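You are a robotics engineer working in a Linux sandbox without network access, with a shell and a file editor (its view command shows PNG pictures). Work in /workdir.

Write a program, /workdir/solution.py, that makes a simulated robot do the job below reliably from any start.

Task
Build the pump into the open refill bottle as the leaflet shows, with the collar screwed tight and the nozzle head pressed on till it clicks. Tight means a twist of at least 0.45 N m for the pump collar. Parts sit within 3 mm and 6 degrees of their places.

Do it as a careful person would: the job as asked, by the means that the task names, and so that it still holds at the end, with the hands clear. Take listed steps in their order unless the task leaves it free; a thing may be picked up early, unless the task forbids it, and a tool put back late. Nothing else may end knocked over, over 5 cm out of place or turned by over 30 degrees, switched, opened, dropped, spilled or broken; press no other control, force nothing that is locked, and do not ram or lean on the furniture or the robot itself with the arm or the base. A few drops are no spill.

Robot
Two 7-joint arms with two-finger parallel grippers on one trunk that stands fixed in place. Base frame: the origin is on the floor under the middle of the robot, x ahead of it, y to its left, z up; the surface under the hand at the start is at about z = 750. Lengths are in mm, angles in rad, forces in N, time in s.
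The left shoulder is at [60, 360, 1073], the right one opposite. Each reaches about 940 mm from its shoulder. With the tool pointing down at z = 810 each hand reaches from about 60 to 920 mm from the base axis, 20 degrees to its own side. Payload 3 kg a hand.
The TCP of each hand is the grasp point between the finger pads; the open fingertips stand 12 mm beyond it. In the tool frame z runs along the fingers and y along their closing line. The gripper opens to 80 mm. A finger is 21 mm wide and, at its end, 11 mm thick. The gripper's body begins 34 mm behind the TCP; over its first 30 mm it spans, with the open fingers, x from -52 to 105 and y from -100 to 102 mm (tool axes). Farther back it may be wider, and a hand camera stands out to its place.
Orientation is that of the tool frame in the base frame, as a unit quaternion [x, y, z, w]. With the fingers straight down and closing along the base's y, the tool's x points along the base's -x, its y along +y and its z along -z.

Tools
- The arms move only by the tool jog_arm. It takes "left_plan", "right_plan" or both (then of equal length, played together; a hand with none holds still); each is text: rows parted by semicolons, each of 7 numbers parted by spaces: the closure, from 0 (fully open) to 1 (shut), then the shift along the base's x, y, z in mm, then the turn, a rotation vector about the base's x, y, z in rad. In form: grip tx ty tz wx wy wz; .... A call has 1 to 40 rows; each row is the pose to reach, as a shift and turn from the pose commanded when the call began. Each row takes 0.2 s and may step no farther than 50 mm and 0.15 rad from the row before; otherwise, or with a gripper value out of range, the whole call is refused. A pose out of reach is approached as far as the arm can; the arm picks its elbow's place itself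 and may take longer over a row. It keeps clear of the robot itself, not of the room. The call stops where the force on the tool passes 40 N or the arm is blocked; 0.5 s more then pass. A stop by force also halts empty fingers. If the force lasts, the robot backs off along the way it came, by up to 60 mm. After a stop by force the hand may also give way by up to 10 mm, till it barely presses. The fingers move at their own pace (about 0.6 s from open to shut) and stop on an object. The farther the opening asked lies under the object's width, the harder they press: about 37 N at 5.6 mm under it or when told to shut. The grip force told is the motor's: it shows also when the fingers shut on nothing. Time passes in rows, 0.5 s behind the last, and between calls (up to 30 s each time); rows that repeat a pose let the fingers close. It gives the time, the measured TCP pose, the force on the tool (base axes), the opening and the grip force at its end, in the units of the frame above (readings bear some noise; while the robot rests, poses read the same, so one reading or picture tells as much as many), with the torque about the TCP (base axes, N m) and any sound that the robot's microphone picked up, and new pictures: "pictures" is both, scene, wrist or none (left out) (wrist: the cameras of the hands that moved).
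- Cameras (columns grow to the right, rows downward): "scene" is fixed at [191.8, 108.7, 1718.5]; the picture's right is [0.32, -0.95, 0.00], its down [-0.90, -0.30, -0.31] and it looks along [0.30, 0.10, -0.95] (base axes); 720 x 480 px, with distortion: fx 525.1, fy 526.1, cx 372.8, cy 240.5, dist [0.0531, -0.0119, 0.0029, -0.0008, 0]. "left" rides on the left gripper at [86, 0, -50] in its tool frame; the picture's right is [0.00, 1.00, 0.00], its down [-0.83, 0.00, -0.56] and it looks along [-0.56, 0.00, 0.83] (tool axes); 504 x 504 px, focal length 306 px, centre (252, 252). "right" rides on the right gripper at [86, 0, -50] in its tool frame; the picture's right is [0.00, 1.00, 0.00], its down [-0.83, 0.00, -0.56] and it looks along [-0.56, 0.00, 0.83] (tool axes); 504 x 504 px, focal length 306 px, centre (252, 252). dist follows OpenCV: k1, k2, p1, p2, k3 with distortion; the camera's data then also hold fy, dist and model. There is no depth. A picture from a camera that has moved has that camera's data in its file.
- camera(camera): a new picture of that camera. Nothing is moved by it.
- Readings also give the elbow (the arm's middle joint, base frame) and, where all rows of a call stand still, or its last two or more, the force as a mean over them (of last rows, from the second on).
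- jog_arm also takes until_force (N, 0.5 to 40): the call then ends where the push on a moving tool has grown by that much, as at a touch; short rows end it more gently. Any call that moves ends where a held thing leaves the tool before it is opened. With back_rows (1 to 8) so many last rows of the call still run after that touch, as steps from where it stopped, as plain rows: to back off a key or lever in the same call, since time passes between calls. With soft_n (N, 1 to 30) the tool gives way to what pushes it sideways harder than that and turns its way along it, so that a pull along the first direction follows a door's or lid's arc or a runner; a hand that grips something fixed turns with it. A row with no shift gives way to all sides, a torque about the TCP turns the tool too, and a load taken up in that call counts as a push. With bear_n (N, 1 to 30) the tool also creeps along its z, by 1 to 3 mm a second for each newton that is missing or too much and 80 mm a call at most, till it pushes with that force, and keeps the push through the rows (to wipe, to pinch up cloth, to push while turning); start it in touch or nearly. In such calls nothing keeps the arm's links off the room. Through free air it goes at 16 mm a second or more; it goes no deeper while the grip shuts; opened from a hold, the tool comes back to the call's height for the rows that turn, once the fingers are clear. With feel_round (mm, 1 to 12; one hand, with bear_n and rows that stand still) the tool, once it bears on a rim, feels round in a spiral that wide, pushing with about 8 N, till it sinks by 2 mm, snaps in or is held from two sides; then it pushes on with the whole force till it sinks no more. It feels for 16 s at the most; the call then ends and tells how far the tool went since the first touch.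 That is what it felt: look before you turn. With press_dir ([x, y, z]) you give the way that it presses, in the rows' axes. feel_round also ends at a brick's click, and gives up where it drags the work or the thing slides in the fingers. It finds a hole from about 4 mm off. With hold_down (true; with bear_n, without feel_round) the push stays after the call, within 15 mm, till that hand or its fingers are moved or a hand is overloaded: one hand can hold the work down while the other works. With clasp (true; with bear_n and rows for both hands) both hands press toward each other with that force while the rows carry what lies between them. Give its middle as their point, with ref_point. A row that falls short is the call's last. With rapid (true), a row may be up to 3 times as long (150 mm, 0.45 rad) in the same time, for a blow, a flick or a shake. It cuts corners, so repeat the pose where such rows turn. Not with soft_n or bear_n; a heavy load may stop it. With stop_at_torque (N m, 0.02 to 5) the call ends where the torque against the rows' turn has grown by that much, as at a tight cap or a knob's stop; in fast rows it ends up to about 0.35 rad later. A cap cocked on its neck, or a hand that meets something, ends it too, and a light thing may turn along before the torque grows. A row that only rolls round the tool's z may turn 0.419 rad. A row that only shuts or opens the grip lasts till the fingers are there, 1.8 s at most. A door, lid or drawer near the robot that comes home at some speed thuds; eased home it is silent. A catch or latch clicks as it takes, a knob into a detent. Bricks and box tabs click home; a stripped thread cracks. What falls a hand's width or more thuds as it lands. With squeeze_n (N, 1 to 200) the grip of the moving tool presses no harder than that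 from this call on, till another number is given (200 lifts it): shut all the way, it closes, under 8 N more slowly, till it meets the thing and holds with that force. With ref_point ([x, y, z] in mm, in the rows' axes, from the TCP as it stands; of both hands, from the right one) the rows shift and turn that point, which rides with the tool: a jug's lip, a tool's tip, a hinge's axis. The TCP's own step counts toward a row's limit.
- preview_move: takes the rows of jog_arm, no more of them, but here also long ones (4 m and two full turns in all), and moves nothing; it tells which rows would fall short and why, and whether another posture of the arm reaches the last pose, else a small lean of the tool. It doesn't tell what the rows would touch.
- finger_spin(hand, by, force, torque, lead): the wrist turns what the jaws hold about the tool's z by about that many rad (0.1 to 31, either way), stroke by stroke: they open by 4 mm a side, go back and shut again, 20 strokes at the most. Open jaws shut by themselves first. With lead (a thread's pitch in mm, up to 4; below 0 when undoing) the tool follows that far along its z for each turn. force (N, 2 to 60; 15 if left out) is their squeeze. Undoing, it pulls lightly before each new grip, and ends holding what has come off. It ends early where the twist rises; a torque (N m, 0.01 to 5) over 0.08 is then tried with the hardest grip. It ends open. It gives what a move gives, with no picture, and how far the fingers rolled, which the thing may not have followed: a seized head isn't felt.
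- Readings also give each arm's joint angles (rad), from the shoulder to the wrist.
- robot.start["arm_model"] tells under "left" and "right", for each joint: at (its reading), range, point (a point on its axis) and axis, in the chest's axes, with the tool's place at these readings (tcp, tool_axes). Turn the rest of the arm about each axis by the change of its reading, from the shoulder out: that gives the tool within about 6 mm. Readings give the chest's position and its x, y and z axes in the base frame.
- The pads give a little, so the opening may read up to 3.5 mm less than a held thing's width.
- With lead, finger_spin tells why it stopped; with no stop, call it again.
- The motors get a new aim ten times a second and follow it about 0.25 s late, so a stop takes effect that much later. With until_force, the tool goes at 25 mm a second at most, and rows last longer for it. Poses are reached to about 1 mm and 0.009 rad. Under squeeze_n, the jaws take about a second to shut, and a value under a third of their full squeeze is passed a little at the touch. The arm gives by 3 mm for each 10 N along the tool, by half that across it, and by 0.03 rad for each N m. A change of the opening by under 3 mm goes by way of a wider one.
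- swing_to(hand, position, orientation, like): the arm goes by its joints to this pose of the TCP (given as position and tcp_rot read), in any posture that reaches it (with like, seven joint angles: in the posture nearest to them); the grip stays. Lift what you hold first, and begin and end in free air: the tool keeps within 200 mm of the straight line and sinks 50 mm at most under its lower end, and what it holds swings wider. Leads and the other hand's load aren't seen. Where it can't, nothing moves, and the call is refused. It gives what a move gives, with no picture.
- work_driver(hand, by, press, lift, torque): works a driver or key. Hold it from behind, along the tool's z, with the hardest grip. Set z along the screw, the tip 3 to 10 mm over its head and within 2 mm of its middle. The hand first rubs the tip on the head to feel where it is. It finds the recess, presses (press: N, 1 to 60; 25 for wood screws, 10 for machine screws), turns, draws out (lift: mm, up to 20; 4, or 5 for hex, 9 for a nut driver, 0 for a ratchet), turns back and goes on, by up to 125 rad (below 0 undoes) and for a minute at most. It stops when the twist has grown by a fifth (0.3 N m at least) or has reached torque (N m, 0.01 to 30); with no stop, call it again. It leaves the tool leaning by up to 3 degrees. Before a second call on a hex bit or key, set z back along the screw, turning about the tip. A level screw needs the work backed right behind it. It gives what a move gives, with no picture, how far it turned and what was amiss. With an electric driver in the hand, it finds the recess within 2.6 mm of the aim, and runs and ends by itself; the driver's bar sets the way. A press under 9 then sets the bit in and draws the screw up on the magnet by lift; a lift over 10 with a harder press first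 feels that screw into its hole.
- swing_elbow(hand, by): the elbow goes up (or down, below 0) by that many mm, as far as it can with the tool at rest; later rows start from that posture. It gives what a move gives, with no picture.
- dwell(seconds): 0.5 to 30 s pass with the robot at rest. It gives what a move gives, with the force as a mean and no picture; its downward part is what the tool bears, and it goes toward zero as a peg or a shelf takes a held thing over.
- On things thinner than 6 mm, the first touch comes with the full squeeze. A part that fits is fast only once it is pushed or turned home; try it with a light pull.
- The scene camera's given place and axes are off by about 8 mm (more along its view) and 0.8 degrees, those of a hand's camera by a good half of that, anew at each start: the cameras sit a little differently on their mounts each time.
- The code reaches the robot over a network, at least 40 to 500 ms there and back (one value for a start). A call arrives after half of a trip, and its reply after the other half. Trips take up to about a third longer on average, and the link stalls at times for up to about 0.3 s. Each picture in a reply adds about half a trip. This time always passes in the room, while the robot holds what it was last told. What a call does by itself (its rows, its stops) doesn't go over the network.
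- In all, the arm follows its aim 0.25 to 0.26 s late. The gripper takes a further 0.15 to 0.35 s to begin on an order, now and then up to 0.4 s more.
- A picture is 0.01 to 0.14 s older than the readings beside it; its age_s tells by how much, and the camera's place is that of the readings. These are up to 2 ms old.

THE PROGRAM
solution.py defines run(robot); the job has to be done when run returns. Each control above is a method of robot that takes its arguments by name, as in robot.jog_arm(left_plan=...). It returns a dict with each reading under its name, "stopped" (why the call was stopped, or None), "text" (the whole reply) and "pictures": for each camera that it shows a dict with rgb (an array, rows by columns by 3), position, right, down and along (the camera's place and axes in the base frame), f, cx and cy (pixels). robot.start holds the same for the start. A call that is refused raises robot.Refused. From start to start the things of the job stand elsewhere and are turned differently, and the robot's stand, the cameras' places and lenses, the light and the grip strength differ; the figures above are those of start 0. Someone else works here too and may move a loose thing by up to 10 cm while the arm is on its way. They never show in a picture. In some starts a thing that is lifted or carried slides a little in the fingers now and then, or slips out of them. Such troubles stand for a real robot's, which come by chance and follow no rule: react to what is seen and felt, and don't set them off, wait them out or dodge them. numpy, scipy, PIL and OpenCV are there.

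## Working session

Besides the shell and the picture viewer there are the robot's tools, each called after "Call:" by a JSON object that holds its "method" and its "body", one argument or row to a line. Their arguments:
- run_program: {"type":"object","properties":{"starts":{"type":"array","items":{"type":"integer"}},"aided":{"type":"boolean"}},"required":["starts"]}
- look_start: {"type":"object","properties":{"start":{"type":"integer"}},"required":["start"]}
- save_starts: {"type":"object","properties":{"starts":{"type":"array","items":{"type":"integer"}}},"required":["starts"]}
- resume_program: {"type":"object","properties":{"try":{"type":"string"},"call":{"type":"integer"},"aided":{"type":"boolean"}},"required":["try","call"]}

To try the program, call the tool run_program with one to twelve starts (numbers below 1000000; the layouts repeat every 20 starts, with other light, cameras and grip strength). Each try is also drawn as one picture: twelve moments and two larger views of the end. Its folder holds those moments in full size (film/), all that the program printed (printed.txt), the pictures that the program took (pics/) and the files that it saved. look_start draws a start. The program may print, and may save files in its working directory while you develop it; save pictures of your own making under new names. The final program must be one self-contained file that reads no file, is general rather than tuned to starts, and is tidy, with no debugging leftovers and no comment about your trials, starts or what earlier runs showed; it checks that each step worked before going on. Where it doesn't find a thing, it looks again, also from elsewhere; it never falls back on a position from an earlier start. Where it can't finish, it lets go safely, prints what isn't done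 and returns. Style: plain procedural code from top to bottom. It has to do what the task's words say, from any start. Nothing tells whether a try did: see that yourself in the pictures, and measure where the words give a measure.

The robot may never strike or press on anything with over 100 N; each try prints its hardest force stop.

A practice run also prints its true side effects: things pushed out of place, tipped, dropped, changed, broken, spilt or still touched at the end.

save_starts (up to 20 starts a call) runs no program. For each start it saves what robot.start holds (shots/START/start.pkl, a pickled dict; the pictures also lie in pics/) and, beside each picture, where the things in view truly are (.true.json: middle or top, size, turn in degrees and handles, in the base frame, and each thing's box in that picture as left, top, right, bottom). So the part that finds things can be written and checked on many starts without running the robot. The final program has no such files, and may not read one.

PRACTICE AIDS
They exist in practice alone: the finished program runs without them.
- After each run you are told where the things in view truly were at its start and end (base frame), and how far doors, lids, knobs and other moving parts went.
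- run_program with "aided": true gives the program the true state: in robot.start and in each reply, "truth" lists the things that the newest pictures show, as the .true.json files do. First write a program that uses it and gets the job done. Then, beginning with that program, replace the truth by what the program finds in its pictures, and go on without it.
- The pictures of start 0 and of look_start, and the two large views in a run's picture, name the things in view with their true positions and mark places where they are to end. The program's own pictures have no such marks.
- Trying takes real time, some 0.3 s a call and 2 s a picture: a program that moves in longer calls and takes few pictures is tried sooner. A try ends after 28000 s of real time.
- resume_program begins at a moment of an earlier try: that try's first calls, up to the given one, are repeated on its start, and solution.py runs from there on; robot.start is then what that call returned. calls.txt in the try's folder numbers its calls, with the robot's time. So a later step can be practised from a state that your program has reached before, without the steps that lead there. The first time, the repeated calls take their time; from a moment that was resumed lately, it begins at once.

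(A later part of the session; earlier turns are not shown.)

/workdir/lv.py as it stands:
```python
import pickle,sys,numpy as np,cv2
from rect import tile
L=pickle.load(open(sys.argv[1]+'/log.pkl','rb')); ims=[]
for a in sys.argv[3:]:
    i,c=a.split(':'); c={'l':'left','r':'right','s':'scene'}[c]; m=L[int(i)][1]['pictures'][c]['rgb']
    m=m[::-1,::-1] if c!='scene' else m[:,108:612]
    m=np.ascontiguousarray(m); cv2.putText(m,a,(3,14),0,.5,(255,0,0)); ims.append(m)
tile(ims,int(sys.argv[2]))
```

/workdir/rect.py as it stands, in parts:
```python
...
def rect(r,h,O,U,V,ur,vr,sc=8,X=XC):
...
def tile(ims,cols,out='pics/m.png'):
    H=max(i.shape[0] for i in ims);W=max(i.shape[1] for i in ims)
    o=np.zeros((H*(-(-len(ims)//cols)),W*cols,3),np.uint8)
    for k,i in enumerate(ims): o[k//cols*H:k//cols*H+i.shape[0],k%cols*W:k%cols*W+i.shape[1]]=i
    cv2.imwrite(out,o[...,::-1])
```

```bash
cd /workdir; python - <<'E'
import pickle,os
for r in sorted(os.listdir('runs')):
    f=f'runs/{r}/log.pkl'
    if not os.path.exists(f): continue
    L=pickle.load(open(f,'rb'))
    print(r,' '.join(f"{i}:{''.join(k[0] for k in x['pictures'])}:{t}" for i,(t,x) in enumerate(L) if x.get('pictures')))
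E
ls runs/007_start10 runs/007_start10/pics | head -30; df -h /workdir | tail -1
```

```text
004_start10 0:srl:start 2:r:cal 3:r:cal 4:r:cal 5:r:cal 6:r:cal 7:r:cal 8:r:cal 9:r:cal 10:r:cal 11:r:cal 13:r:fing 14:r:fing 15:r:fing 16:r:fing 17:r:fing 19:l:cal 20:l:cal 21:l:cal 22:l:cal 23:l:cal 24:l:cal 25:l:cal 26:l:cal 27:l:cal 28:l:cal 29:s:
005_start10 0:srl:start 2:r:piston 3:r:piston 6:r:head 7:r:head 9:r:collar 10:r:collar 12:r:spring 13:r:spring 15:r:neck 16:r:neck 17:r:neck 18:r:barrel 19:r:barrel 20:r:barrel
006_start10 0:srl:start 3:l: 4:l: 5:l: 6:l: 8:sl: 9:sl: 10:sl: 11:sl: 12:sl: 13:sl: 14:sl: 15:sl:
007_start10 0:sl:start 1:l: 3:r: 4:r: 5:r: 9:r: 10:r: 14:l: 15:r: 16:r: 17:l: 18:r: 19:l: 20:r: 22:r: 23:r: 24:r: 28:r: 29:r: 33:l: 34:r: 35:r: 36:l: 37:r: 38:l: 39:r: 40:l:
008_start10 0:r:start 2:l: 4:l:hand 6:l:hand 8:l:hand 10:l:hand 12:r: 15:r: 16:r: 21:l: 22:r: 23:r: 24:l: 25:r: 26:l: 28:l: 30:l: 32:l:
009_start10 0:r:start 2:l: 4:l:hand 6:l:hand 8:l:hand 10:l:hand 12:r: 15:r: 16:r: 21:l: 22:r: 23:r: 24:l: 25:r: 26:l: 28:l: 30:l:
010_start10 2:r: 3:l: 6:r: 8:r: 9:r: 15:l: 16:r: 17:r: 18:l: 20:s: 22:s: 24:s: 26:s: 28:s: 30:s: 31:l: 32:r: 33:sr: 34:l:
011_start10 2:r: 3:l: 6:r: 9:r: 10:r: 16:l: 17:r: 18:r: 19:l: 21:s: 23:s: 25:s: 27:s: 29:s: 31:s: 33:s: 35:s: 36:l: 37:r: 38:sr: 39:l:
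012_start10 3:s: 5:s: 7:s: 9:s: 11:s: 13:s: 15:s: 17:s: 19:s: 21:s: 23:s:
runs/007_start10:
calls.txt
film
film.png
log.pkl
pics
printed.txt
solution.py

runs/007_start10/pics:
028_left.json
028_left.png
028_scene.json
028_scene.png
029_left.json
029_left.png
032_right.json
032_right.png
033_right.json
033_right.png
034_right.json
034_right.png
039_right.json
039_right.png
041_right.json
041_right.png
046_left.json
046_left.png
047_right.json
047_right.png
/dev/vda        252G  1.7G   80G   3% /
```

```bash
cd /workdir; python lv.py runs/005_start10 3 2:r 7:r 10:r 12:r 16:r 19:r; cp pics/m.png pics/a.png; python lv.py runs/007_start10 3 10:r 14:l 15:r 29:r 33:l 34:r; cp pics/m.png pics/b.png
```

```text
(no output)
```

View /workdir/pics/a.png

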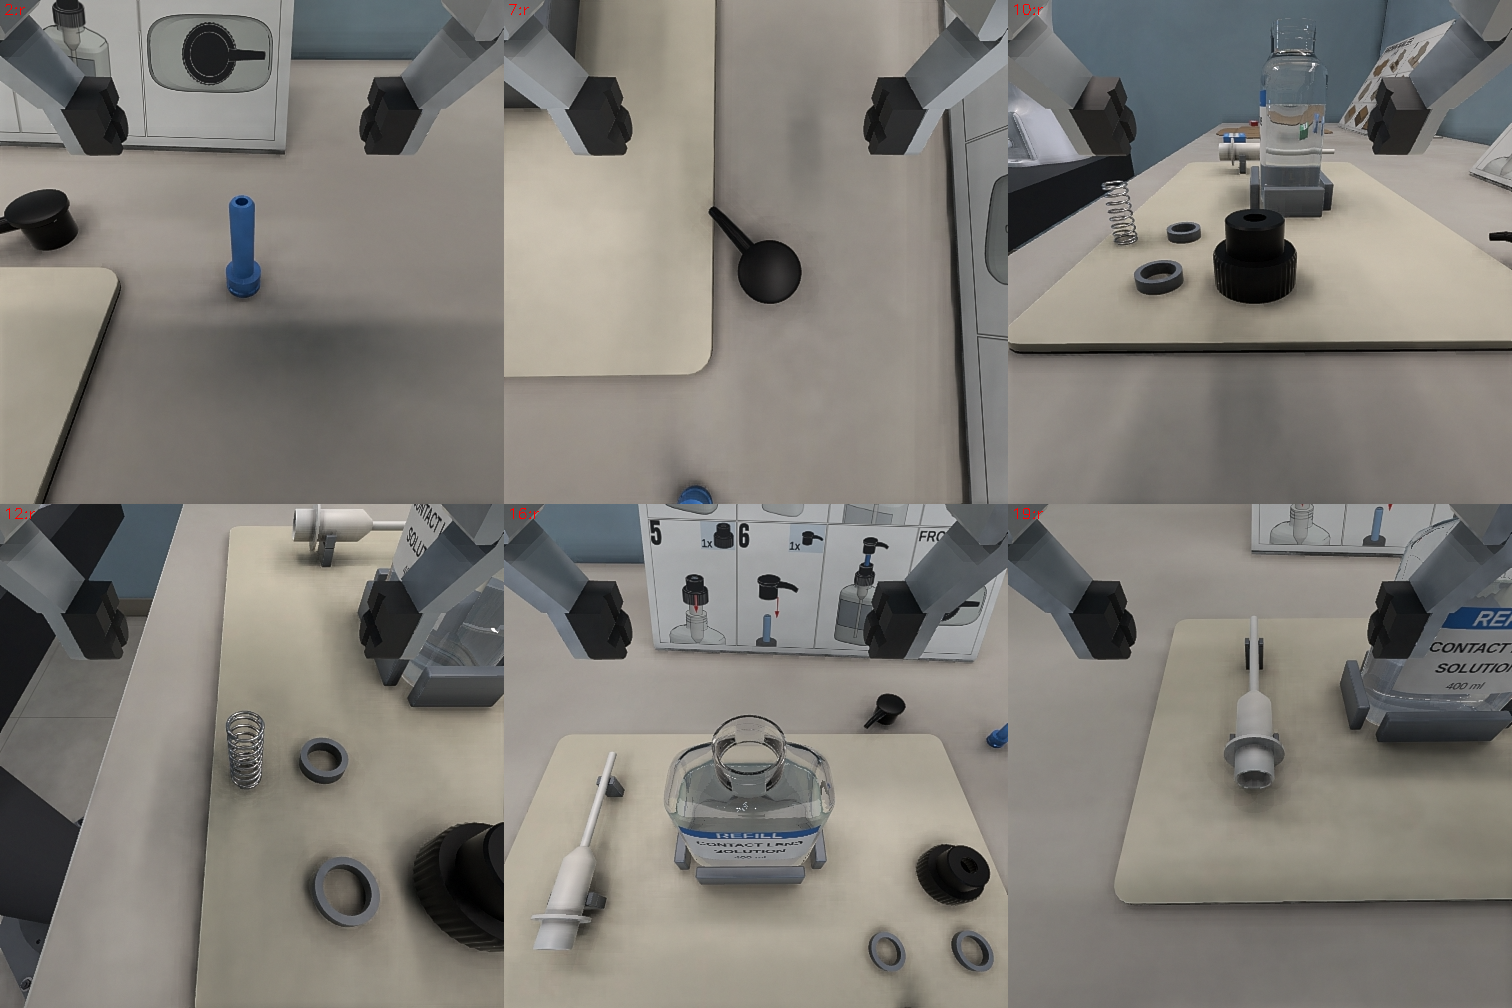

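View /workdir/pics/b.png

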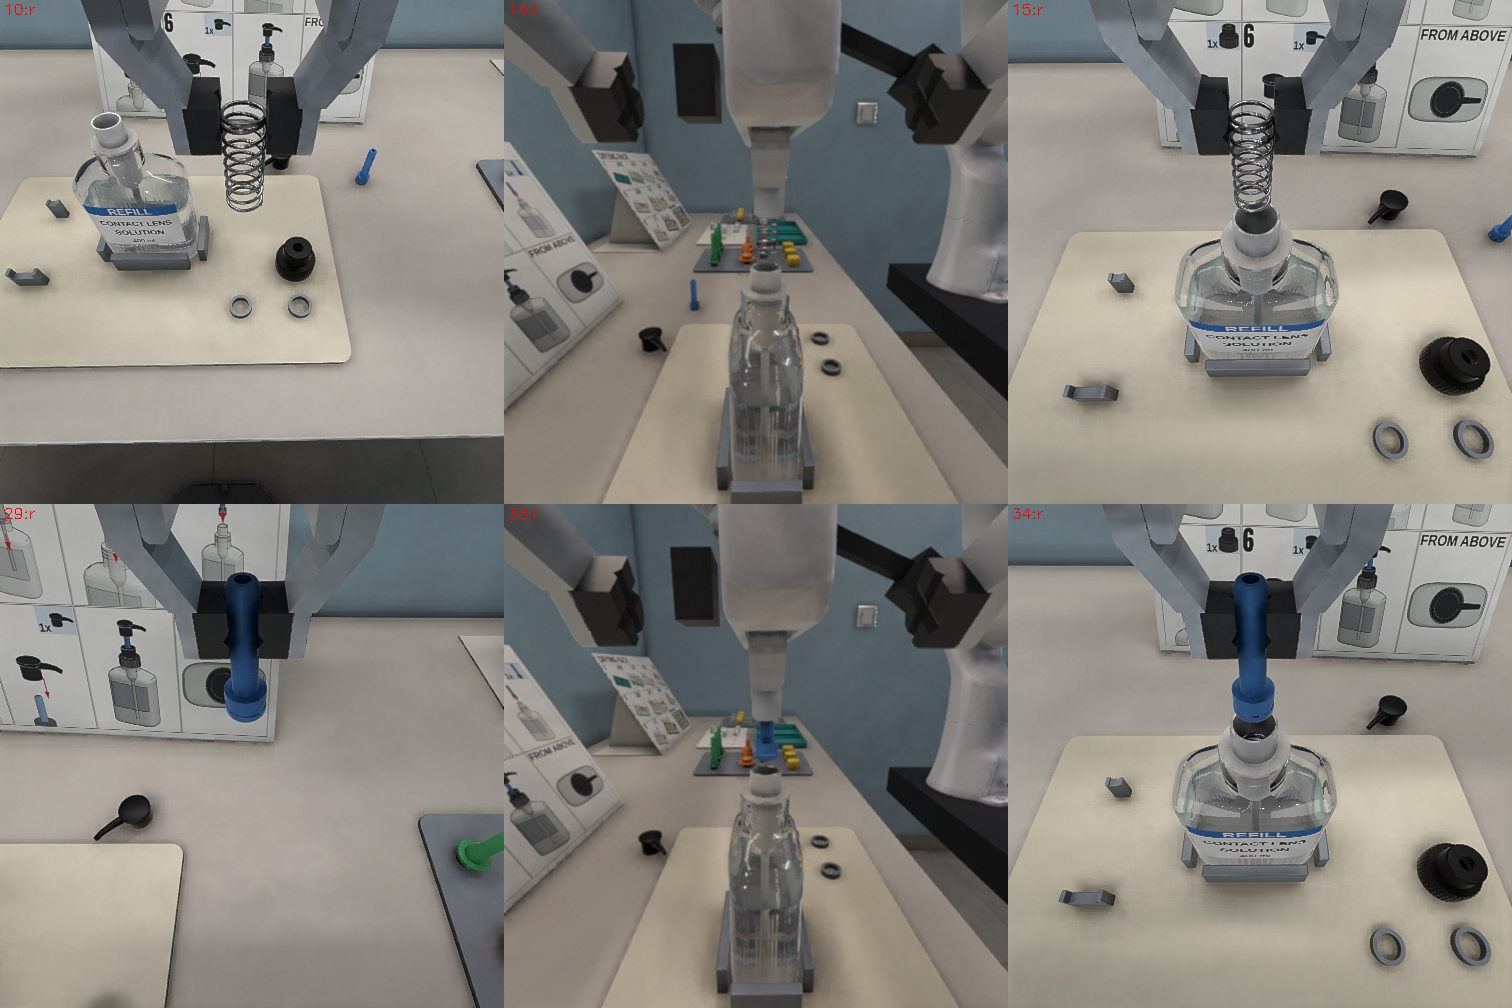

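```bash
cd /workdir; python lv.py runs/009_start10 3 2:l 4:l 6:l 8:l 10:l 21:l; python -c "
import pickle
L=pickle.load(open('runs/009_start10/log.pkl','rb'))
for i in (2,4,6,8,10,21): r=L[i][1]; print(i,r['right_position'],r['right_tcp_rot'],r['pictures']['left']['position'])
"
```

```text
2 [493.9, 28.7, 1001.8] [0.002, 1.0, -0.002, 0.0] [491.4 323.4 990.9]Traceback (most recent call last):
  File "<string>", line 4, in <module>
    for i in (2,4,6,8,10,21): r=L[i][1]; print(i,r['right_position'],r['right_tcp_rot'],r['pictures']['left']['position'])
                                                 ~^^^^^^^^^^^^^^^^^^
KeyError: 'right_position'
```

View /workdir/pics/m.png

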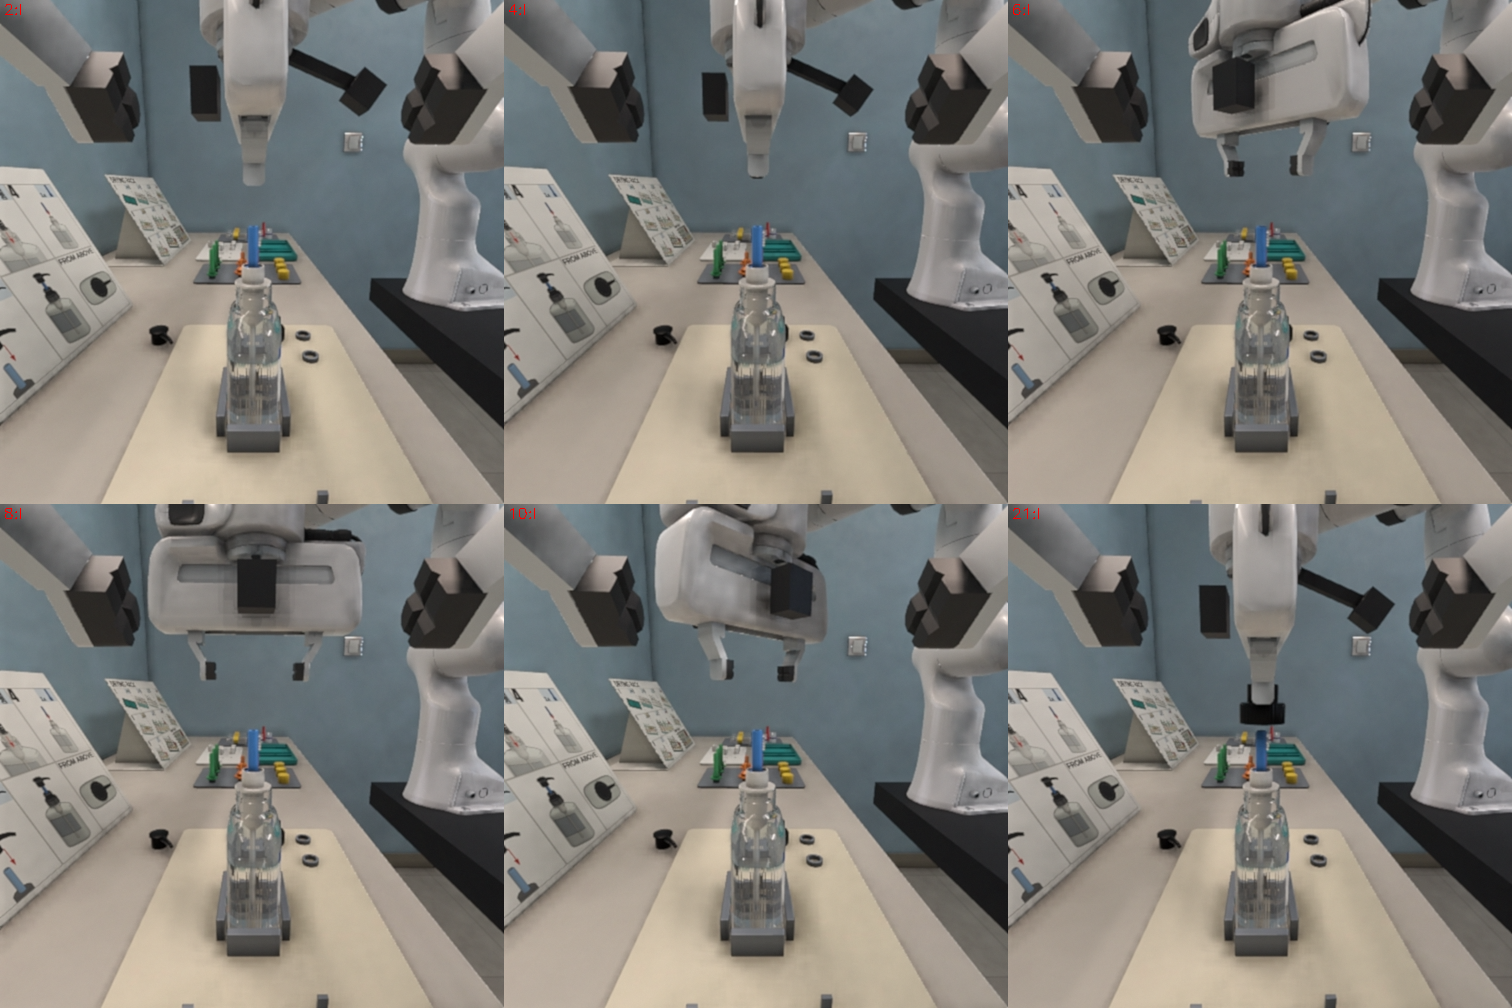

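```bash
cd /workdir; cat > t.py <<'E'
from rect import *
L=pickle.load(open('runs/007_start10/log.pkl','rb')); M=pickle.load(open('runs/005_start10/log.pkl','rb')); K=pickle.load(open('runs/009_start10/log.pkl','rb'))
a=rect(L[15][1],'right',[483,29,781],[0,-1,0],[1,0,0],(-150,70),(-80,80),sc=4)
b=rect(M[12][1],'right',[483,29,762],[0,-1,0],[1,0,0],(70,190),(-110,-30),sc=6)
c=rect(K[2][1],'left',[483,29,0],[-1,0,0],[0,0,1],(-60,40),(770,960),sc=3)
d=rect(M[16][1],'right',[493,29,0],[0,-1,0],[0,0,1],(-70,70),(770,920),sc=4)
tile([a,b,c,d],2)
E
python t.py
```

```text
(no output)
```

View /workdir/pics/m.png

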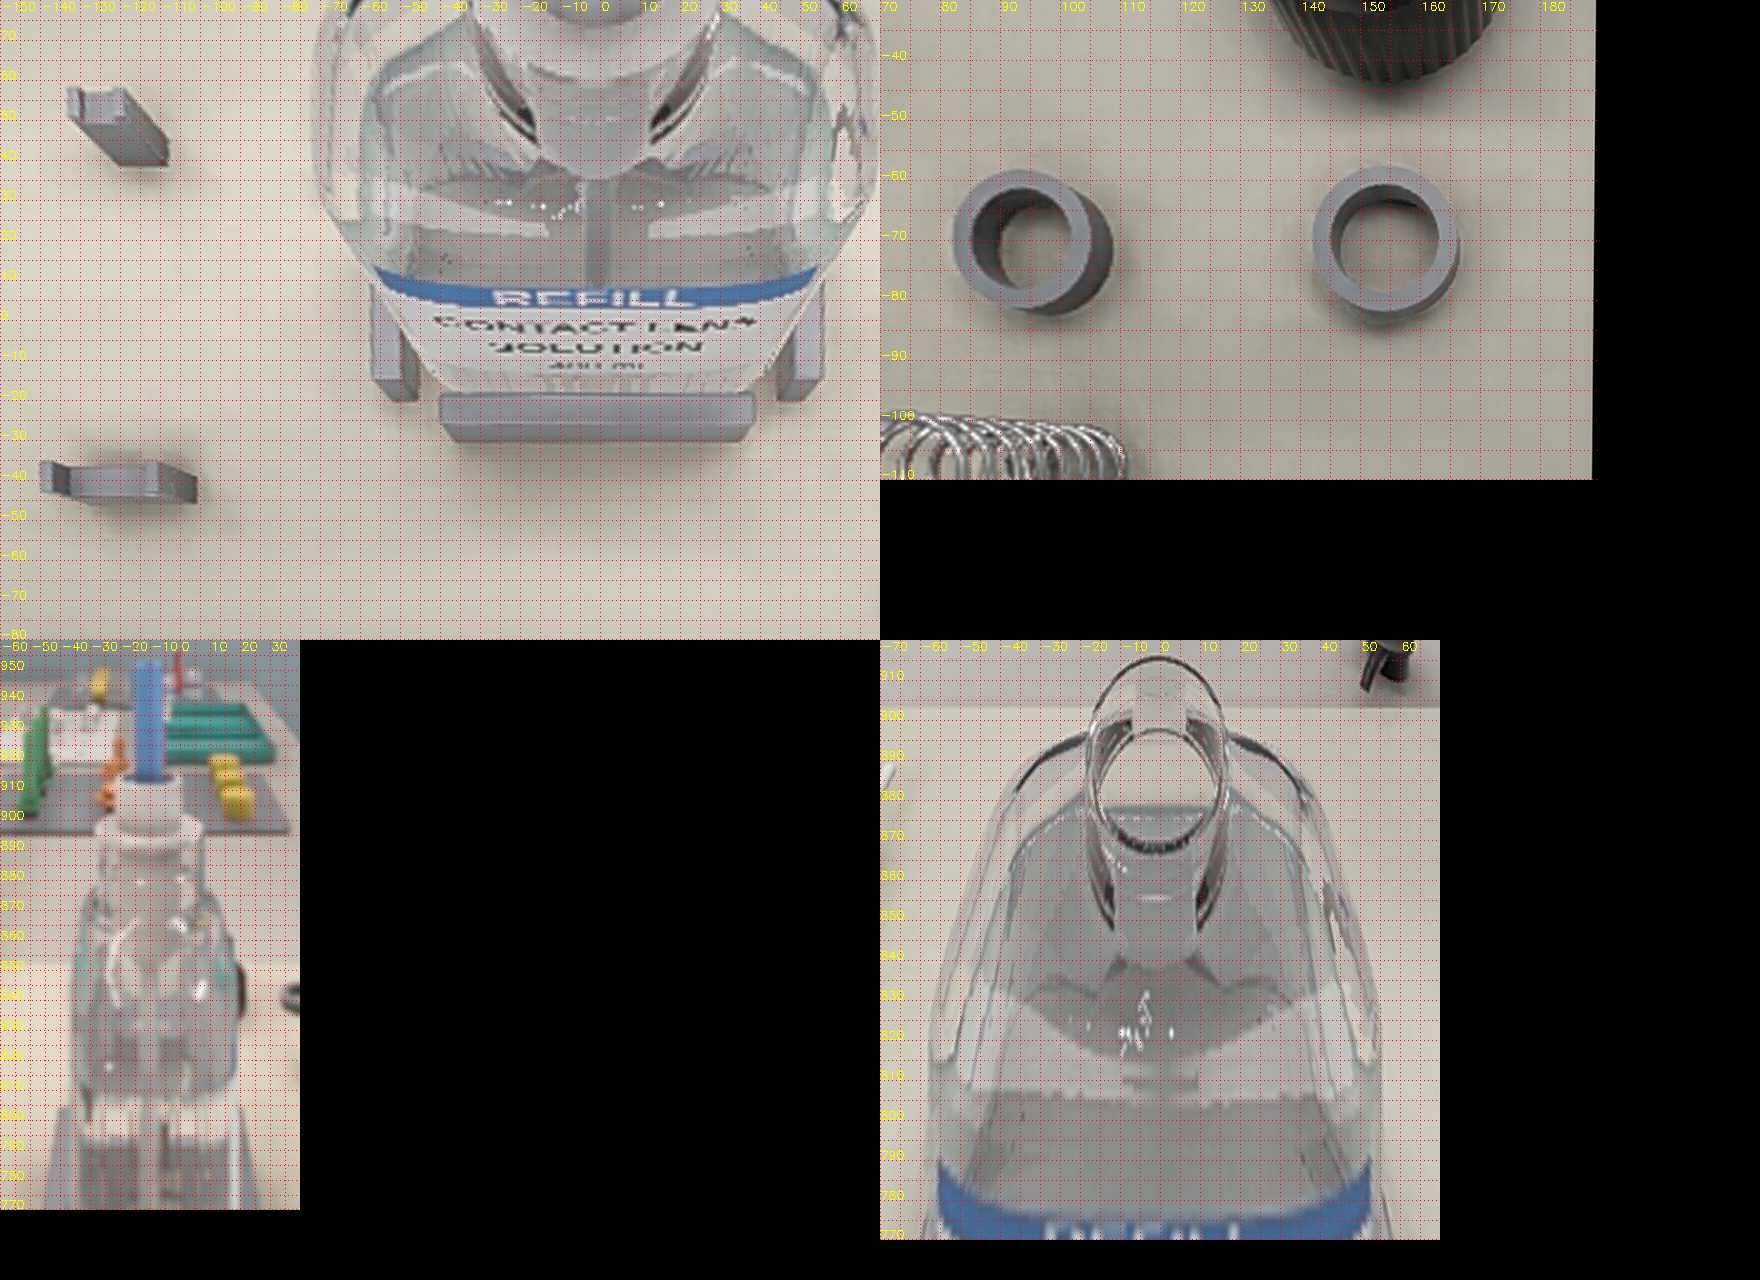

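```bash
mkdir -p /workdir/src; cd /workdir; cat > src/10_head.py <<'E'
"""Builds the pump into the refill bottle: barrel, spring, piston, collar, nozzle head.

Poses are 4 x 4 matrices in the base frame, in mm. A part's frame has its origin at the end
that goes in first and its z along the part's axis; the nozzle head's x runs along its spout.
"""
from itertools import product
from types import SimpleNamespace

import cv2
import numpy as np
from numpy import pi, radians
from numpy.linalg import inv, norm
from scipy.ndimage import map_coordinates
from scipy.optimize import least_squares
from scipy.spatial import cKDTree
from scipy.spatial.transform import Rotation

HANDS = ("left", "right")
SIDE = {"left": 1, "right": -1}
ORDER = ("barrel", "spring", "piston", "collar", "head")
TABLE_Z = 750.0
BOARD_Z = 756.0
BOARD_HALF = np.array([125.0, 200.0])
BOTTLE_ON_BOARD = np.array([10.0, 0.0])
NECK_Z = 896.0
TWIST = 0.45

# length; height, width and force of the grip; height of the foot once built in
LENGTH = {"barrel": 150.0, "spring": 40.0, "piston": 52.0, "collar": 35.5, "head": 22.5}
GRIP_AT = {"barrel": 149.5, "spring": 38.0, "piston": 42.0, "collar": 31.0, "head": 19.0}
WIDTH = {"barrel": 22.0, "spring": 14.5, "piston": 9.6, "collar": 28.7, "head": 29.5}
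SQUEEZE = {"barrel": 30, "spring": 20, "piston": 25, "collar": 30, "head": 40}
SEAT_Z = {"barrel": 764.0, "spring": 860.0, "piston": 900.0, "collar": 882.0, "head": 940.0}

# sections along each part's axis: height and radius at the lower and at the upper end
PROFILE = {
    "barrel": [(0, 3, 85, 3), (85, 3, 95, 11), (95, 11, 132, 11), (132, 17.5, 135, 17.5), (135, 11, 150, 11)],
    "spring": [(0, 7.25, 40, 7.25)],
    "piston": [(0, 8.25, 12, 8.25), (12, 4.8, 52, 4.8)],
    "collar": [(0, 21, 17, 21), (17, 14.35, 35.5, 14.35)],
    "head": [(0, 11, 17, 11), (17, 14.75, 22.5, 14.75)],
}


class Trouble(Exception):
    """A step that cannot be finished."""


E
cat > src/20_geometry.py <<'E'
# ---------------------------------------------------------------- geometry

def shift(x=0.0, y=0.0, z=0.0):
    pose = np.eye(4)
    pose[:3, 3] = x, y, z
    return pose


def turn(x=0.0, y=0.0, z=0.0):
    pose = np.eye(4)
    pose[:3, :3] = cv2.Rodrigues(np.array([x, y, z], float))[0]
    return pose


def turn_between(a, b):
    """The rotation vector, in base axes, that turns pose a into pose b."""
    return Rotation.from_matrix(b[:3, :3] @ a[:3, :3].T).as_rotvec()


def placed(pose, points):
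    return np.asarray(points, float) @ pose[:3, :3].T + pose[:3, 3]


def put_at(place, pose):
    moved = pose.copy()
    moved[:3, 3] = place
    return moved


def pointing(yaw, lean=0.0):
    """The tool pointing down, leant away from its camera's side, then turned about the vertical."""
    return turn(z=yaw) @ turn(y=pi - lean)


def tilt_of(pose):
    return np.arccos(np.clip(pose[2, 2], -1, 1))


def yaw_of(pose):
    return np.arctan2(pose[1, 0], pose[0, 0])


def wrapped(angle):
    return (angle + pi) % (2 * pi) - pi


def ring(radius, z, count=36):
    angles = np.arange(count) * 2 * pi / count
    return np.c_[radius * np.cos(angles), radius * np.sin(angles), np.full(count, float(z))]


def box_skin(xs, ys, zs, gap=14.0):
    """Points on the faces of a box."""
    axes = [np.linspace(lo, hi, int(np.ceil(abs(hi - lo) / gap)) + 1) for lo, hi in (xs, ys, zs)]
    grid = np.array(list(product(*axes)))
    return grid[np.any([np.isin(grid[:, k], axes[k][[0, -1]]) for k in range(3)], axis=0)]


def part_skin(name):
    """Points on the surface of a part."""
    rings = [ring(np.interp(z, (z0, z1), (r0, r1)), z, 12)
             for z0, r0, z1, r1 in PROFILE[name] for z in np.linspace(z0, z1, int((z1 - z0) / 12) + 2)]
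    spout = [box_skin((14, 43), (-3, 3), (11, 20))] if name == "head" else []
    return np.vstack(rings + spout)


def finger_skin(opening):
    half = opening / 2
    finger = np.vstack([box_skin((-10.5, 10.5), (half, half + 11), (-8, 12), 7),
                        box_skin((-10.5, 10.5), (half + 4, half + 20), (-21, -14), 11),
                        box_skin((-10.5, 10.5), (half, half + 27), (-34, -28), 11)])
    return np.vstack([finger, finger * [1, -1, 1]])


HAND_SKIN = np.vstack([
    box_skin((-20, 20), (-102, 102), (-45, -34)),
    box_skin((-30, 30), (-102, 102), (-100, -55)),
    box_skin((-52, -30), (-16, 16), (-90, -45)),
    box_skin((67, 105), (-20, 20), (-68, -34)),
    box_skin((30, 70), (-6, 6), (-95, -62)),
    box_skin((-78, -20), (-78, 78), (-150, -105), 20),
    *(ring(47, z, 16) for z in (-105, -130, -155))])
LENS = shift(86, 0, -50) @ turn(y=-np.arctan2(0.5612, 0.8277)) @ turn(z=pi / 2)


# ---------------------------------------------------------------- what stands in the way

def floor_under(job, points):
    """Height of the board or the table under each point."""
    on_board = (abs(placed(inv(job.board), points)[:, :2]) < BOARD_HALF + 2).all(axis=1)
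    return np.where(on_board, BOARD_Z, TABLE_Z)


def obstacles(job, but=None):
    """Upright blocks in the board's frame: middle x and y, half sizes, rounding, top."""
    x, y = BOTTLE_ON_BOARD
    blocks = [(x, y, 36, 57, 0, 781), (x, y, 12, 34, 15, 874), (x, y, 0, 0, 21, 918 if job.built else NECK_Z),
              (-41, 125, 4, 15, 0, 781), (52, 125, 4, 7, 0, 781), (-71, -95, 0, 0, 12, 763), (-71, -155, 0, 0, 13, 763)]
    if "piston" in job.built:
        blocks.append((x, y, 0, 0, 7, 953))
    if "head" in job.built:
        blocks.append((x, y - 14, 0, 16, 15, 964))
    for name, pose in job.loose.items():
        if name != but:
            balls = [(0, 0, z, max(r0, r1)) for z0, r0, z1, r1 in PROFILE[name]
                     for z in np.linspace(z0, z1, int((z1 - z0) / 12) + 2)]
            balls += [(reach, 0, 20, 5) for reach in (20, 30, 40) if name == "head"]
            balls = np.array(balls)
            middles = placed(inv(job.board) @ pose, balls[:, :3])
            tops = middles[:, 2] + balls[:, 3] * np.sin(tilt_of(pose))
            blocks += [(*middle[:2], 0, 0, radius, top) for middle, radius, top in zip(middles, balls[:, 3], tops)]
    return np.array(blocks, float)


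def room(job, points, blocks):
    """How far the nearest of the points keeps from the blocks and from the leaflet."""
    local = placed(inv(job.board), points)
    beside = abs(local[:, None, :2] - blocks[:, :2]) - blocks[:, 2:4]
    beside = norm(np.maximum(beside, 0), axis=2) + np.minimum(beside.max(axis=2), 0) - blocks[:, 4]
    above = local[:, None, 2] - blocks[:, 5]
    gaps = np.hypot(np.maximum(beside, 0), np.maximum(above, 0)) + np.minimum(np.maximum(beside, above), 0)
    leaflet = np.maximum(0.94 * (job.free_to - local[:, 0]) + 0.34 * (local[:, 2] - TABLE_Z), local[:, 2] - 1020)
    return min(gaps.min(), leaflet.min())


def hand_room(job, tool, opening, blocks, wrist=None):
    """The clearance of a hand at this pose, with its wrist and forearm if their points are given."""
    body = placed(tool, HAND_SKIN)
    gap = min(room(job, np.vstack([body, placed(tool, finger_skin(opening))]), blocks),
              (body[:, 2] - floor_under(job, body)).min())
    if wrist is not None:
        gap = min(gap, room(job, wrist, blocks) - 62, wrist[:, 2].min() - TABLE_Z - 130)
    return gap


# ---------------------------------------------------------------- the arms

def arm_chain(job, hand, joints):
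    """The tool's pose, and a point and the axis of each joint, at these joint angles."""
    model = job.robot.start["arm_model"][hand]
    link = shift(*job.robot.start["chest position"])
    link[:3, :3] = np.transpose(job.robot.start["chest axes"])
    points, axes = [], []
    for point, axis, angle in zip(np.array(model["point"]), np.array(model["axis"]), joints - model["at"]):
        points.append(placed(link, point))
        axes.append(link[:3, :3] @ axis)
        step = turn(*axis * angle)
        step[:3, 3] = point - step[:3, :3] @ point
        link = link @ step
    tool = shift(*model["tcp"])
    tool[:3, :3] = np.transpose(model["tool_axes"])
    return link @ tool, np.array(points), np.array(axes)


def follow(job, hand, joints, poses):
    """The joint angles with which the arm ends a path, or None where it cannot follow it."""
    low, high = np.transpose(job.robot.start["arm_model"][hand]["range"])
    low, high = low + [0.1, 0.1, 0.1, 0.5, 0.1, 0.1, 0.12], high - 0.12
    for pose in poses:
        for _ in range(12):
            tool, points, axes = arm_chain(job, hand, joints)
            error = np.r_[(pose - tool)[:3, 3] / 300, turn_between(tool, pose)]
            if abs(error).max() < 0.01:
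                break
            slopes = np.r_[np.cross(axes, tool[:3, 3] - points).T / 300, axes.T]
            step = slopes.T @ np.linalg.solve(slopes @ slopes.T + 1e-3 * np.eye(6), error)
            joints = np.clip(joints + step * min(1, 0.4 / abs(step).max()), low, high)
        else:
            return None
    return joints


def wrist_points(job, hand, joints):
    """Points along the middle of the forearm and the wrist."""
    tool, points, _ = arm_chain(job, hand, joints)
    return np.vstack([np.linspace(points[3], points[5], 6), placed(tool, [(0, 0, -207), (0, 0, -235)])])


def glide(start, goal, long_way=False, step=40.0, step_turn=0.13):
    """Evenly spaced poses from start to goal; the turn about the vertical may go the long way round."""
    x, y, z, w = Rotation.from_rotvec(turn_between(start, goal)).as_quat()
    spin = wrapped(2 * np.arctan2(z, w))
    swing = turn_between(turn(z=spin) @ start, goal)
    swing = placed(turn(z=-spin), swing)
    if long_way:
        spin -= 2 * pi * np.sign(spin)
    count = int(np.ceil(max(norm((goal - start)[:3, 3]) / step, np.hypot(spin, norm(swing)) / step_turn, 0.01)))
    return [put_at((start + (goal - start) * part)[:3, 3], turn(z=spin * part) @ turn(*swing * part) @ start)
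            for part in np.arange(1, count + 1) / count]


def reaches(job, hand, goal):
    """The joint angles at the goal, coming from the resting pose, or None."""
    for long_way in (False, True):
        joints = follow(job, hand, job.rest_joints[hand], glide(resting(hand), goal, long_way, 150, 0.5))
        if joints is not None:
            return joints
    return None


def resting(hand):
    return shift(400, SIDE[hand] * 400, 1130) @ pointing(-SIDE[hand] * radians(45))


E
cat > src/50_plan.py <<'E'
# ---------------------------------------------------------------- choosing how to hold a part

def bottle_axis(job):
    return placed(job.board, [*BOTTLE_ON_BOARD, 0])


def sight_room(job, tool, target, blocks):
    """How far the camera's line of sight to the target keeps from the blocks."""
    return room(job, np.linspace((tool @ LENS)[:3, 3], target, 14)[:-2], blocks)


def grip_choices(job, name, pose):
    """Tool poses that can hold the part where it is, the best first, each with its opening."""
    blocks = obstacles(job, but=name)
    lying = tilt_of(pose) > radians(40)
    if name == "head":
        yaws = radians([0, 20, -20, 35, -35, 180, 160, 200, 145, 215])
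    else:
        level = np.arctan2(pose[2, 1], pose[2, 0])
        yaws = level + radians([0, 180, 15, -15, 30, -30] if lying else np.arange(0, 360, 15))
    leans = radians([-60, -75, -90, 60, 75, 90] if lying else [0, 10, -10, 20, -20, 30, -30, 40, -40])
    choices = []
    for yaw, lean, spare in product(yaws, leans, (24, 12)):
        tool = pose @ shift(z=GRIP_AT[name]) @ turn(z=yaw) @ pointing(0, lean)
        opening = WIDTH[name] + spare
        if tool[2, 2] > -0.7:
            continue
        tips = placed(tool, finger_skin(opening))
        lift = max(0, (floor_under(job, tips) + 2 - tips[:, 2]).max())
        tool = shift(z=lift) @ tool
        if lift > 10:
            continue
        gap = hand_room(job, tool, opening, blocks)
        if gap > 2:
            hidden = sight_room(job, shift(z=HOVER) @ tool, placed(pose, [0, 0, GRIP_AT[name] / 2]), blocks) < 8
            cost = (60 / min(gap, 25) + 6 * abs(lean) + 0.3 * lift + 2 * (spare < 24) + 6 * hidden
                    + 20 * abs(tool[2, 1]) * lying + 3 * abs(np.sin(yaw)) * (name == "head"))
            choices.append((cost, tool, opening))
    return choices


def seat_choices(job, name, hand, held):
    """Tool poses that hold the part built in, the best first, for a part at pose held in the tool's frame."""
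    axis = bottle_axis(job)
    yaws = [job.spout_yaw] if name == "head" else radians(np.arange(0, 360, 15))
    tools = [shift(*axis[:2], SEAT_Z[name]) @ turn(z=yaw) @ inv(held) for yaw in yaws]
    own_side = np.array([-1, SIDE[hand] * 0.6, 0]) / np.hypot(1, 0.6)
    wrist_side = np.array([-0.25, SIDE[hand], 0]) / np.hypot(0.25, 1)
    tools.sort(key=lambda tool: 2 * tool[:3, 2] @ wrist_side - tool[:3, 0] @ own_side)
    blocks = obstacles(job, but=name)
    blocks = blocks[blocks[:, 5] < NECK_Z]
    for tool in tools:
        joints = reaches(job, hand, tool) if hand_room(job, tool, WIDTH[name] + 20, blocks) > 10 else None
        if joints is not None and hand_room(job, tool, 0, blocks, wrist_points(job, hand, joints)) > 10:
            if follow(job, hand, joints, [shift(z=LENGTH[name] + 20) @ tool]) is not None:
                yield tool


def grip_plans(job, name, pose):
    """Hand, tool pose and opening with which the part can be taken and built in, the best first."""
    blocks = obstacles(job, but=name)
    plans = []
    for (cost, tool, opening), hand in product(grip_choices(job, name, pose), HANDS):
        away = tool[:2, 3] - [60, SIDE[hand] * 360]
        facing = np.arctan2(away[1], away[0]) - SIDE[hand] * radians(20)
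        cost += max(0, norm(away) - 550) / 50 - SIDE[hand] * tool[1, 3] / 200 - np.cos(yaw_of(tool) + pi - facing)
        plans.append((cost, hand, tool, opening))
    plans.sort(key=lambda plan: plan[0])
    for _, hand, tool, opening in plans[:150]:
        joints = reaches(job, hand, tool)
        if joints is not None and hand_room(job, tool, opening, blocks, wrist_points(job, hand, joints)) > 2:
            if any(True for _ in seat_choices(job, name, hand, inv(tool) @ pose)):
                yield hand, tool, opening


E
sed -i 's/^TWIST = 0.45/TWIST = 0.45\nHOVER = 60.0/' src/10_head.py
cat > build.py <<'E'
import glob
open('/workdir/main.py','w').write(''.join(open(f).read() for f in sorted(glob.glob('/workdir/src/*.py'))).rstrip()+'\n')
E
cat > truthlib.py <<'E'
import numpy as np, json, glob, pickle
import main as M
NAMES={'pump barrel':'barrel','pump spring':'spring','pump piston':'piston','pump collar':'collar','nozzle head':'head'}
def tpose(t):
    n=NAMES[t['name']]
    R=M.turn(z=np.radians(t['yaw']))@M.turn(x=np.radians(t['tilt']) if t['tilt']>45 else 0)
    return M.shift(*t['centre'])@R@M.shift(-14.0 if n=='head' else 0,0,-M.LENGTH[n]/2)
def start_truth(s):
    T={}
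    for f in glob.glob(f'/workdir/shots/{s}/pics/*.true.json'):
        for t in json.load(open(f))['things']: T[t['name']]=t
    return T
E
python build.py; cat > t.py <<'E'
import time,pickle,numpy as np,main as M
from truthlib import *
from types import SimpleNamespace as NS
for s in range(20):
    r=pickle.load(open(f'shots/{s}/start.pkl','rb')); T=start_truth(s)
    job=NS(robot=NS(start=r),built=[],loose={NAMES[k]:tpose(t) for k,t in T.items() if k in NAMES},board=M.shift(*T['pump board']['centre'][:2]),free_to=165,spout_yaw=-np.pi/2,rest_joints={})
    for h in M.HANDS:
        from scipy.spatial.transform import Rotation as Rot
        q=np.array(r[h+'_joint angles']); job.rest_joints[h]=M.follow(job,h,q,M.glide(M.arm_chain(job,h,q)[0],M.resting(h)))
    out=[]; t0=time.time()
    for n in M.ORDER:
        if n not in job.loose: out.append(n+' ?'); job.built.append(n); continue
        job.free_to=max([165]+[(p[0,3]-job.board[0,3])+50 for p in job.loose.values()])
        pl=next(M.grip_plans(job,n,job.loose[n]),None)
        if pl is None: out.append(n+' NONE')
        else:
            h,tool,op=pl; held=np.linalg.inv(tool)@job.loose[n]; st=next(M.seat_choices(job,n,h,held))
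            f=lambda T:'%d/%d'%(round(np.degrees(np.arctan2(-T[0,1],T[1,1]))),round(np.degrees(np.arctan2(-T[2,0],-T[2,2]))))
            out.append(f"{n[:2]} {h[0]} {f(tool)}>{f(st)} o{op-M.WIDTH[n]:.0f} g{M.hand_room(job,tool,op,M.obstacles(job,n)):.0f}")
        del job.loose[n]; job.built.append(n)
    print(s,' | '.join(out),'%.1fs'%(time.time()-t0))
print(job.rest_joints)
E
python t.py
```

```text
0 ba l -180/-30>-75/60 o12 g8 | sp l -32/0>-30/0 o24 g40 | pi l -63/20>-45/20 o24 g16 | co r -6/0>30/0 o24 g20 | he l -133/-20>70/-20 o24 g20 9.9s
1 ba l 0/15>180/-75 o24 g12 | sp r 3/0>30/0 o24 g19 | pi r 55/0>30/0 o24 g76 | co l -6/20>-45/20 o24 g22 | he r 36/0>90/0 o12 g6 7.0s
2 ba l 0/15>165/-75 o24 g12 | sp r 20/10>45/10 o24 g23 | pi l -3/5>105/-90 o24 g40 | co r 7/20>45/20 o24 g12 | he r 117/0>90/0 o24 g43 4.9s
3 ba l 0/15>180/-75 o24 g12 | sp r 60/0>30/0 o24 g31 | pi r 43/0>30/0 o24 g49 | co l -68/0>-30/0 o24 g52 | he l -12/10>-90/10 o24 g25 7.9s
4 ba l -180/-30>-60/60 o24 g11 | sp l -50/0>-30/0 o24 g25 | pi l -5/30>-60/30 o24 g8 | collar NONE | he l -73/10>70/10 o24 g18 9.9s
5 ba l 0/15>180/-75 o24 g12 | sp r 8/0>30/0 o24 g27 | pi l -85/30>-60/30 o24 g9 | co r 7/10>45/10 o24 g33 | he r 1/0>90/0 o24 g31 7.6sTraceback (most recent call last):
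  File "/workdir/t.py", line 6, in <module>
    job=NS(robot=NS(start=r),built=[],loose={NAMES[k]:tpose(t) for k,t in T.items() if k in NAMES},board=M.shift(*T['pump board']['centre'][:2]),free_to=165,spout_yaw=-np.pi/2,rest_joints={})
                                                                                                                  ~^^^^^^^^^^^^^^
KeyError: 'pump board'
```

```bash
cd /workdir; cat > t2.py <<'E'
from truthlib import *
from scipy.spatial.transform import Rotation as Rot
for s in range(20):
    T=start_truth(s); b=np.array(T['refill bottle']['centre'])-[10,0,0] if 'refill bottle' in T else None
    print(s,b[:2] if b is not None else None,' '.join(f"{k.split()[1][:4]}({t['centre'][0]-b[0]:.0f},{t['centre'][1]-b[1]:.0f}{',y%d'%t['yaw'] if 'leaf' in k or 'head' in k else ''}{',t%d'%t['tilt'] if t['tilt'] else ''})" for k,t in T.items() if b is not None and (k in NAMES or k=='pump leaflet') and 'barrel' not in k))
for s in range(0,20,3):
    r=pickle.load(open(f'shots/{s}/start.pkl','rb'))
    for h in M.HANDS:
        p=r['pictures'][h]; L=np.eye(4); L[:3]=np.c_[p['right'],p['down'],p['along'],p['position']]
        T=np.eye(4); T[:3,:3]=Rot.from_quat(r[h+'_tcp_rot']).as_matrix(); T[:3,3]=r[h+'_position']
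        D=np.linalg.inv(T)@L; print(s,h,D[:3,3].round(1),M.turn_between(M.LENS,D).round(4),end=' | ')
    print()
E
python t2.py
```

```text
0 [483. 129.] spri(19,195) pist(-58,76) coll(-35,-168) head(-109,27,y67)
1 [583.  79.] spri(149,-157) pist(-143,-238) coll(-72,44) head(-110,-120,y-144)
2 [483. -21.] spri(149,-67) pist(-162,-59,t95) coll(-64,-3) head(44,-190,y-63) leaf(353,65,y-99)
3 [633. 129.] spri(-50,-222) pist(-119,-248) coll(-180,-118) head(155,-141,y-12)
4 [633.  79.] spri(-53,180) pist(-47,36) coll(108,-12) head(-122,79,y127)
5 [583.  79.] spri(94,-229) pist(13,82) coll(152,-234) head(-2,-182,y-179) leaf(269,124,y-84)
6 [483. -21.] spri(58,171) pist(162,-14,t95) coll(-9,-143) head(-99,-201,y-126) leaf(341,87,y-101)
7 [483.  79.] spri(-90,22) pist(27,172) coll(-64,265) head(-27,-171,y85)
8 [583.  29.] spri(21,-179) pist(-116,-67) coll(43,-257) head(142,-106,y-113) leaf(327,134,y-98)
9 [483. -21.] spri(-74,224) pist(60,-238) coll(-132,-194,t10) head(-25,-99,y51) leaf(299,68,y-85)
10 [483.  29.] spri(-108,-102) pist(118,-260) coll(-20,-154) head(145,-140,y131) leaf(354,-86,y-93)
11 [633. 129.] spri(-49,192) pist(68,-256) coll(86,-14) head(4,-125,y148)
12 [483.  79.] spri(64,42) pist(-35,-253) coll(123,-52) head(16,-190,y179) leaf(310,103,y-103)
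13 [533.  29.] spri(-35,-109) pist(74,-23) coll(93,-106) head(-102,-161,y-122) leaf(364,15,y-93)
14 [483.  29.] spri(66,-62) pist(-21,-230) coll(114,1) head(121,-131,y-42) leaf(347,34,y-89)
15 [583.  79.] spri(-4,-278) pist(-29,-152) coll(76,32) head(-143,-115,y-122,t18) leaf(268,-70,y-94)
16 [483. -71.] spri(12,-188) pist(105,40) coll(-139,42,t11) head(82,-208,y-74) leaf(354,118,y-89)
17 [583. -21.] spri(-92,115) pist(65,-77) coll(-79,-188) head(80,-194,y150)
18 [483.  29.] spri(81,2) pist(-120,85) coll(-118,146) head(-155,-46,y94)
19 [433.  29.] spri(101,51) pist(148,-92) coll(-86,20) head(126,-172,y69) leaf(384,-27,y-91)
0 left [ 86.6  -0.2 -50.5] [ 0.0012  0.     -0.0002] | 0 right [ 86.3  -0.9 -49.8] [ 0.0015 -0.0002 -0.0004] | 
3 left [ 86.    0.3 -50.7] [-0.0002 -0.0013 -0.0007] | 3 right [ 86.3   0.4 -50. ] [-0.0001 -0.0014 -0.0002] | 
6 left [ 86.6   0.4 -50.5] [-0.     -0.0008  0.0002] | 6 right [ 86.8   0.  -49.9] [-0.     -0.0013 -0.    ] | 
9 left [ 85.4  -0.2 -50.7] [ 0.0012 -0.002  -0.0014] | 9 right [ 85.5  -0.1 -50.2] [ 0.0011 -0.0019 -0.0008] | 
12 left [ 85.9   0.4 -50.6] [-0.0003  0.0001 -0.0007] | 12 right [ 86.5   0.9 -49.8] [-0.0001 -0.0001 -0.0006] | 
15 left [ 85.8   0.1 -50.7] [-0.0002 -0.0021 -0.0002] | 15 right [ 85.6   0.4 -49.6] [ 0.     -0.0021  0.0016] | 
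18 left [ 85.7   0.2 -50.8] [ 0.0005 -0.0004  0.0008] | 18 right [ 85.7   0.6 -50.3] [ 0.0002 -0.0005  0.0008] | 
```

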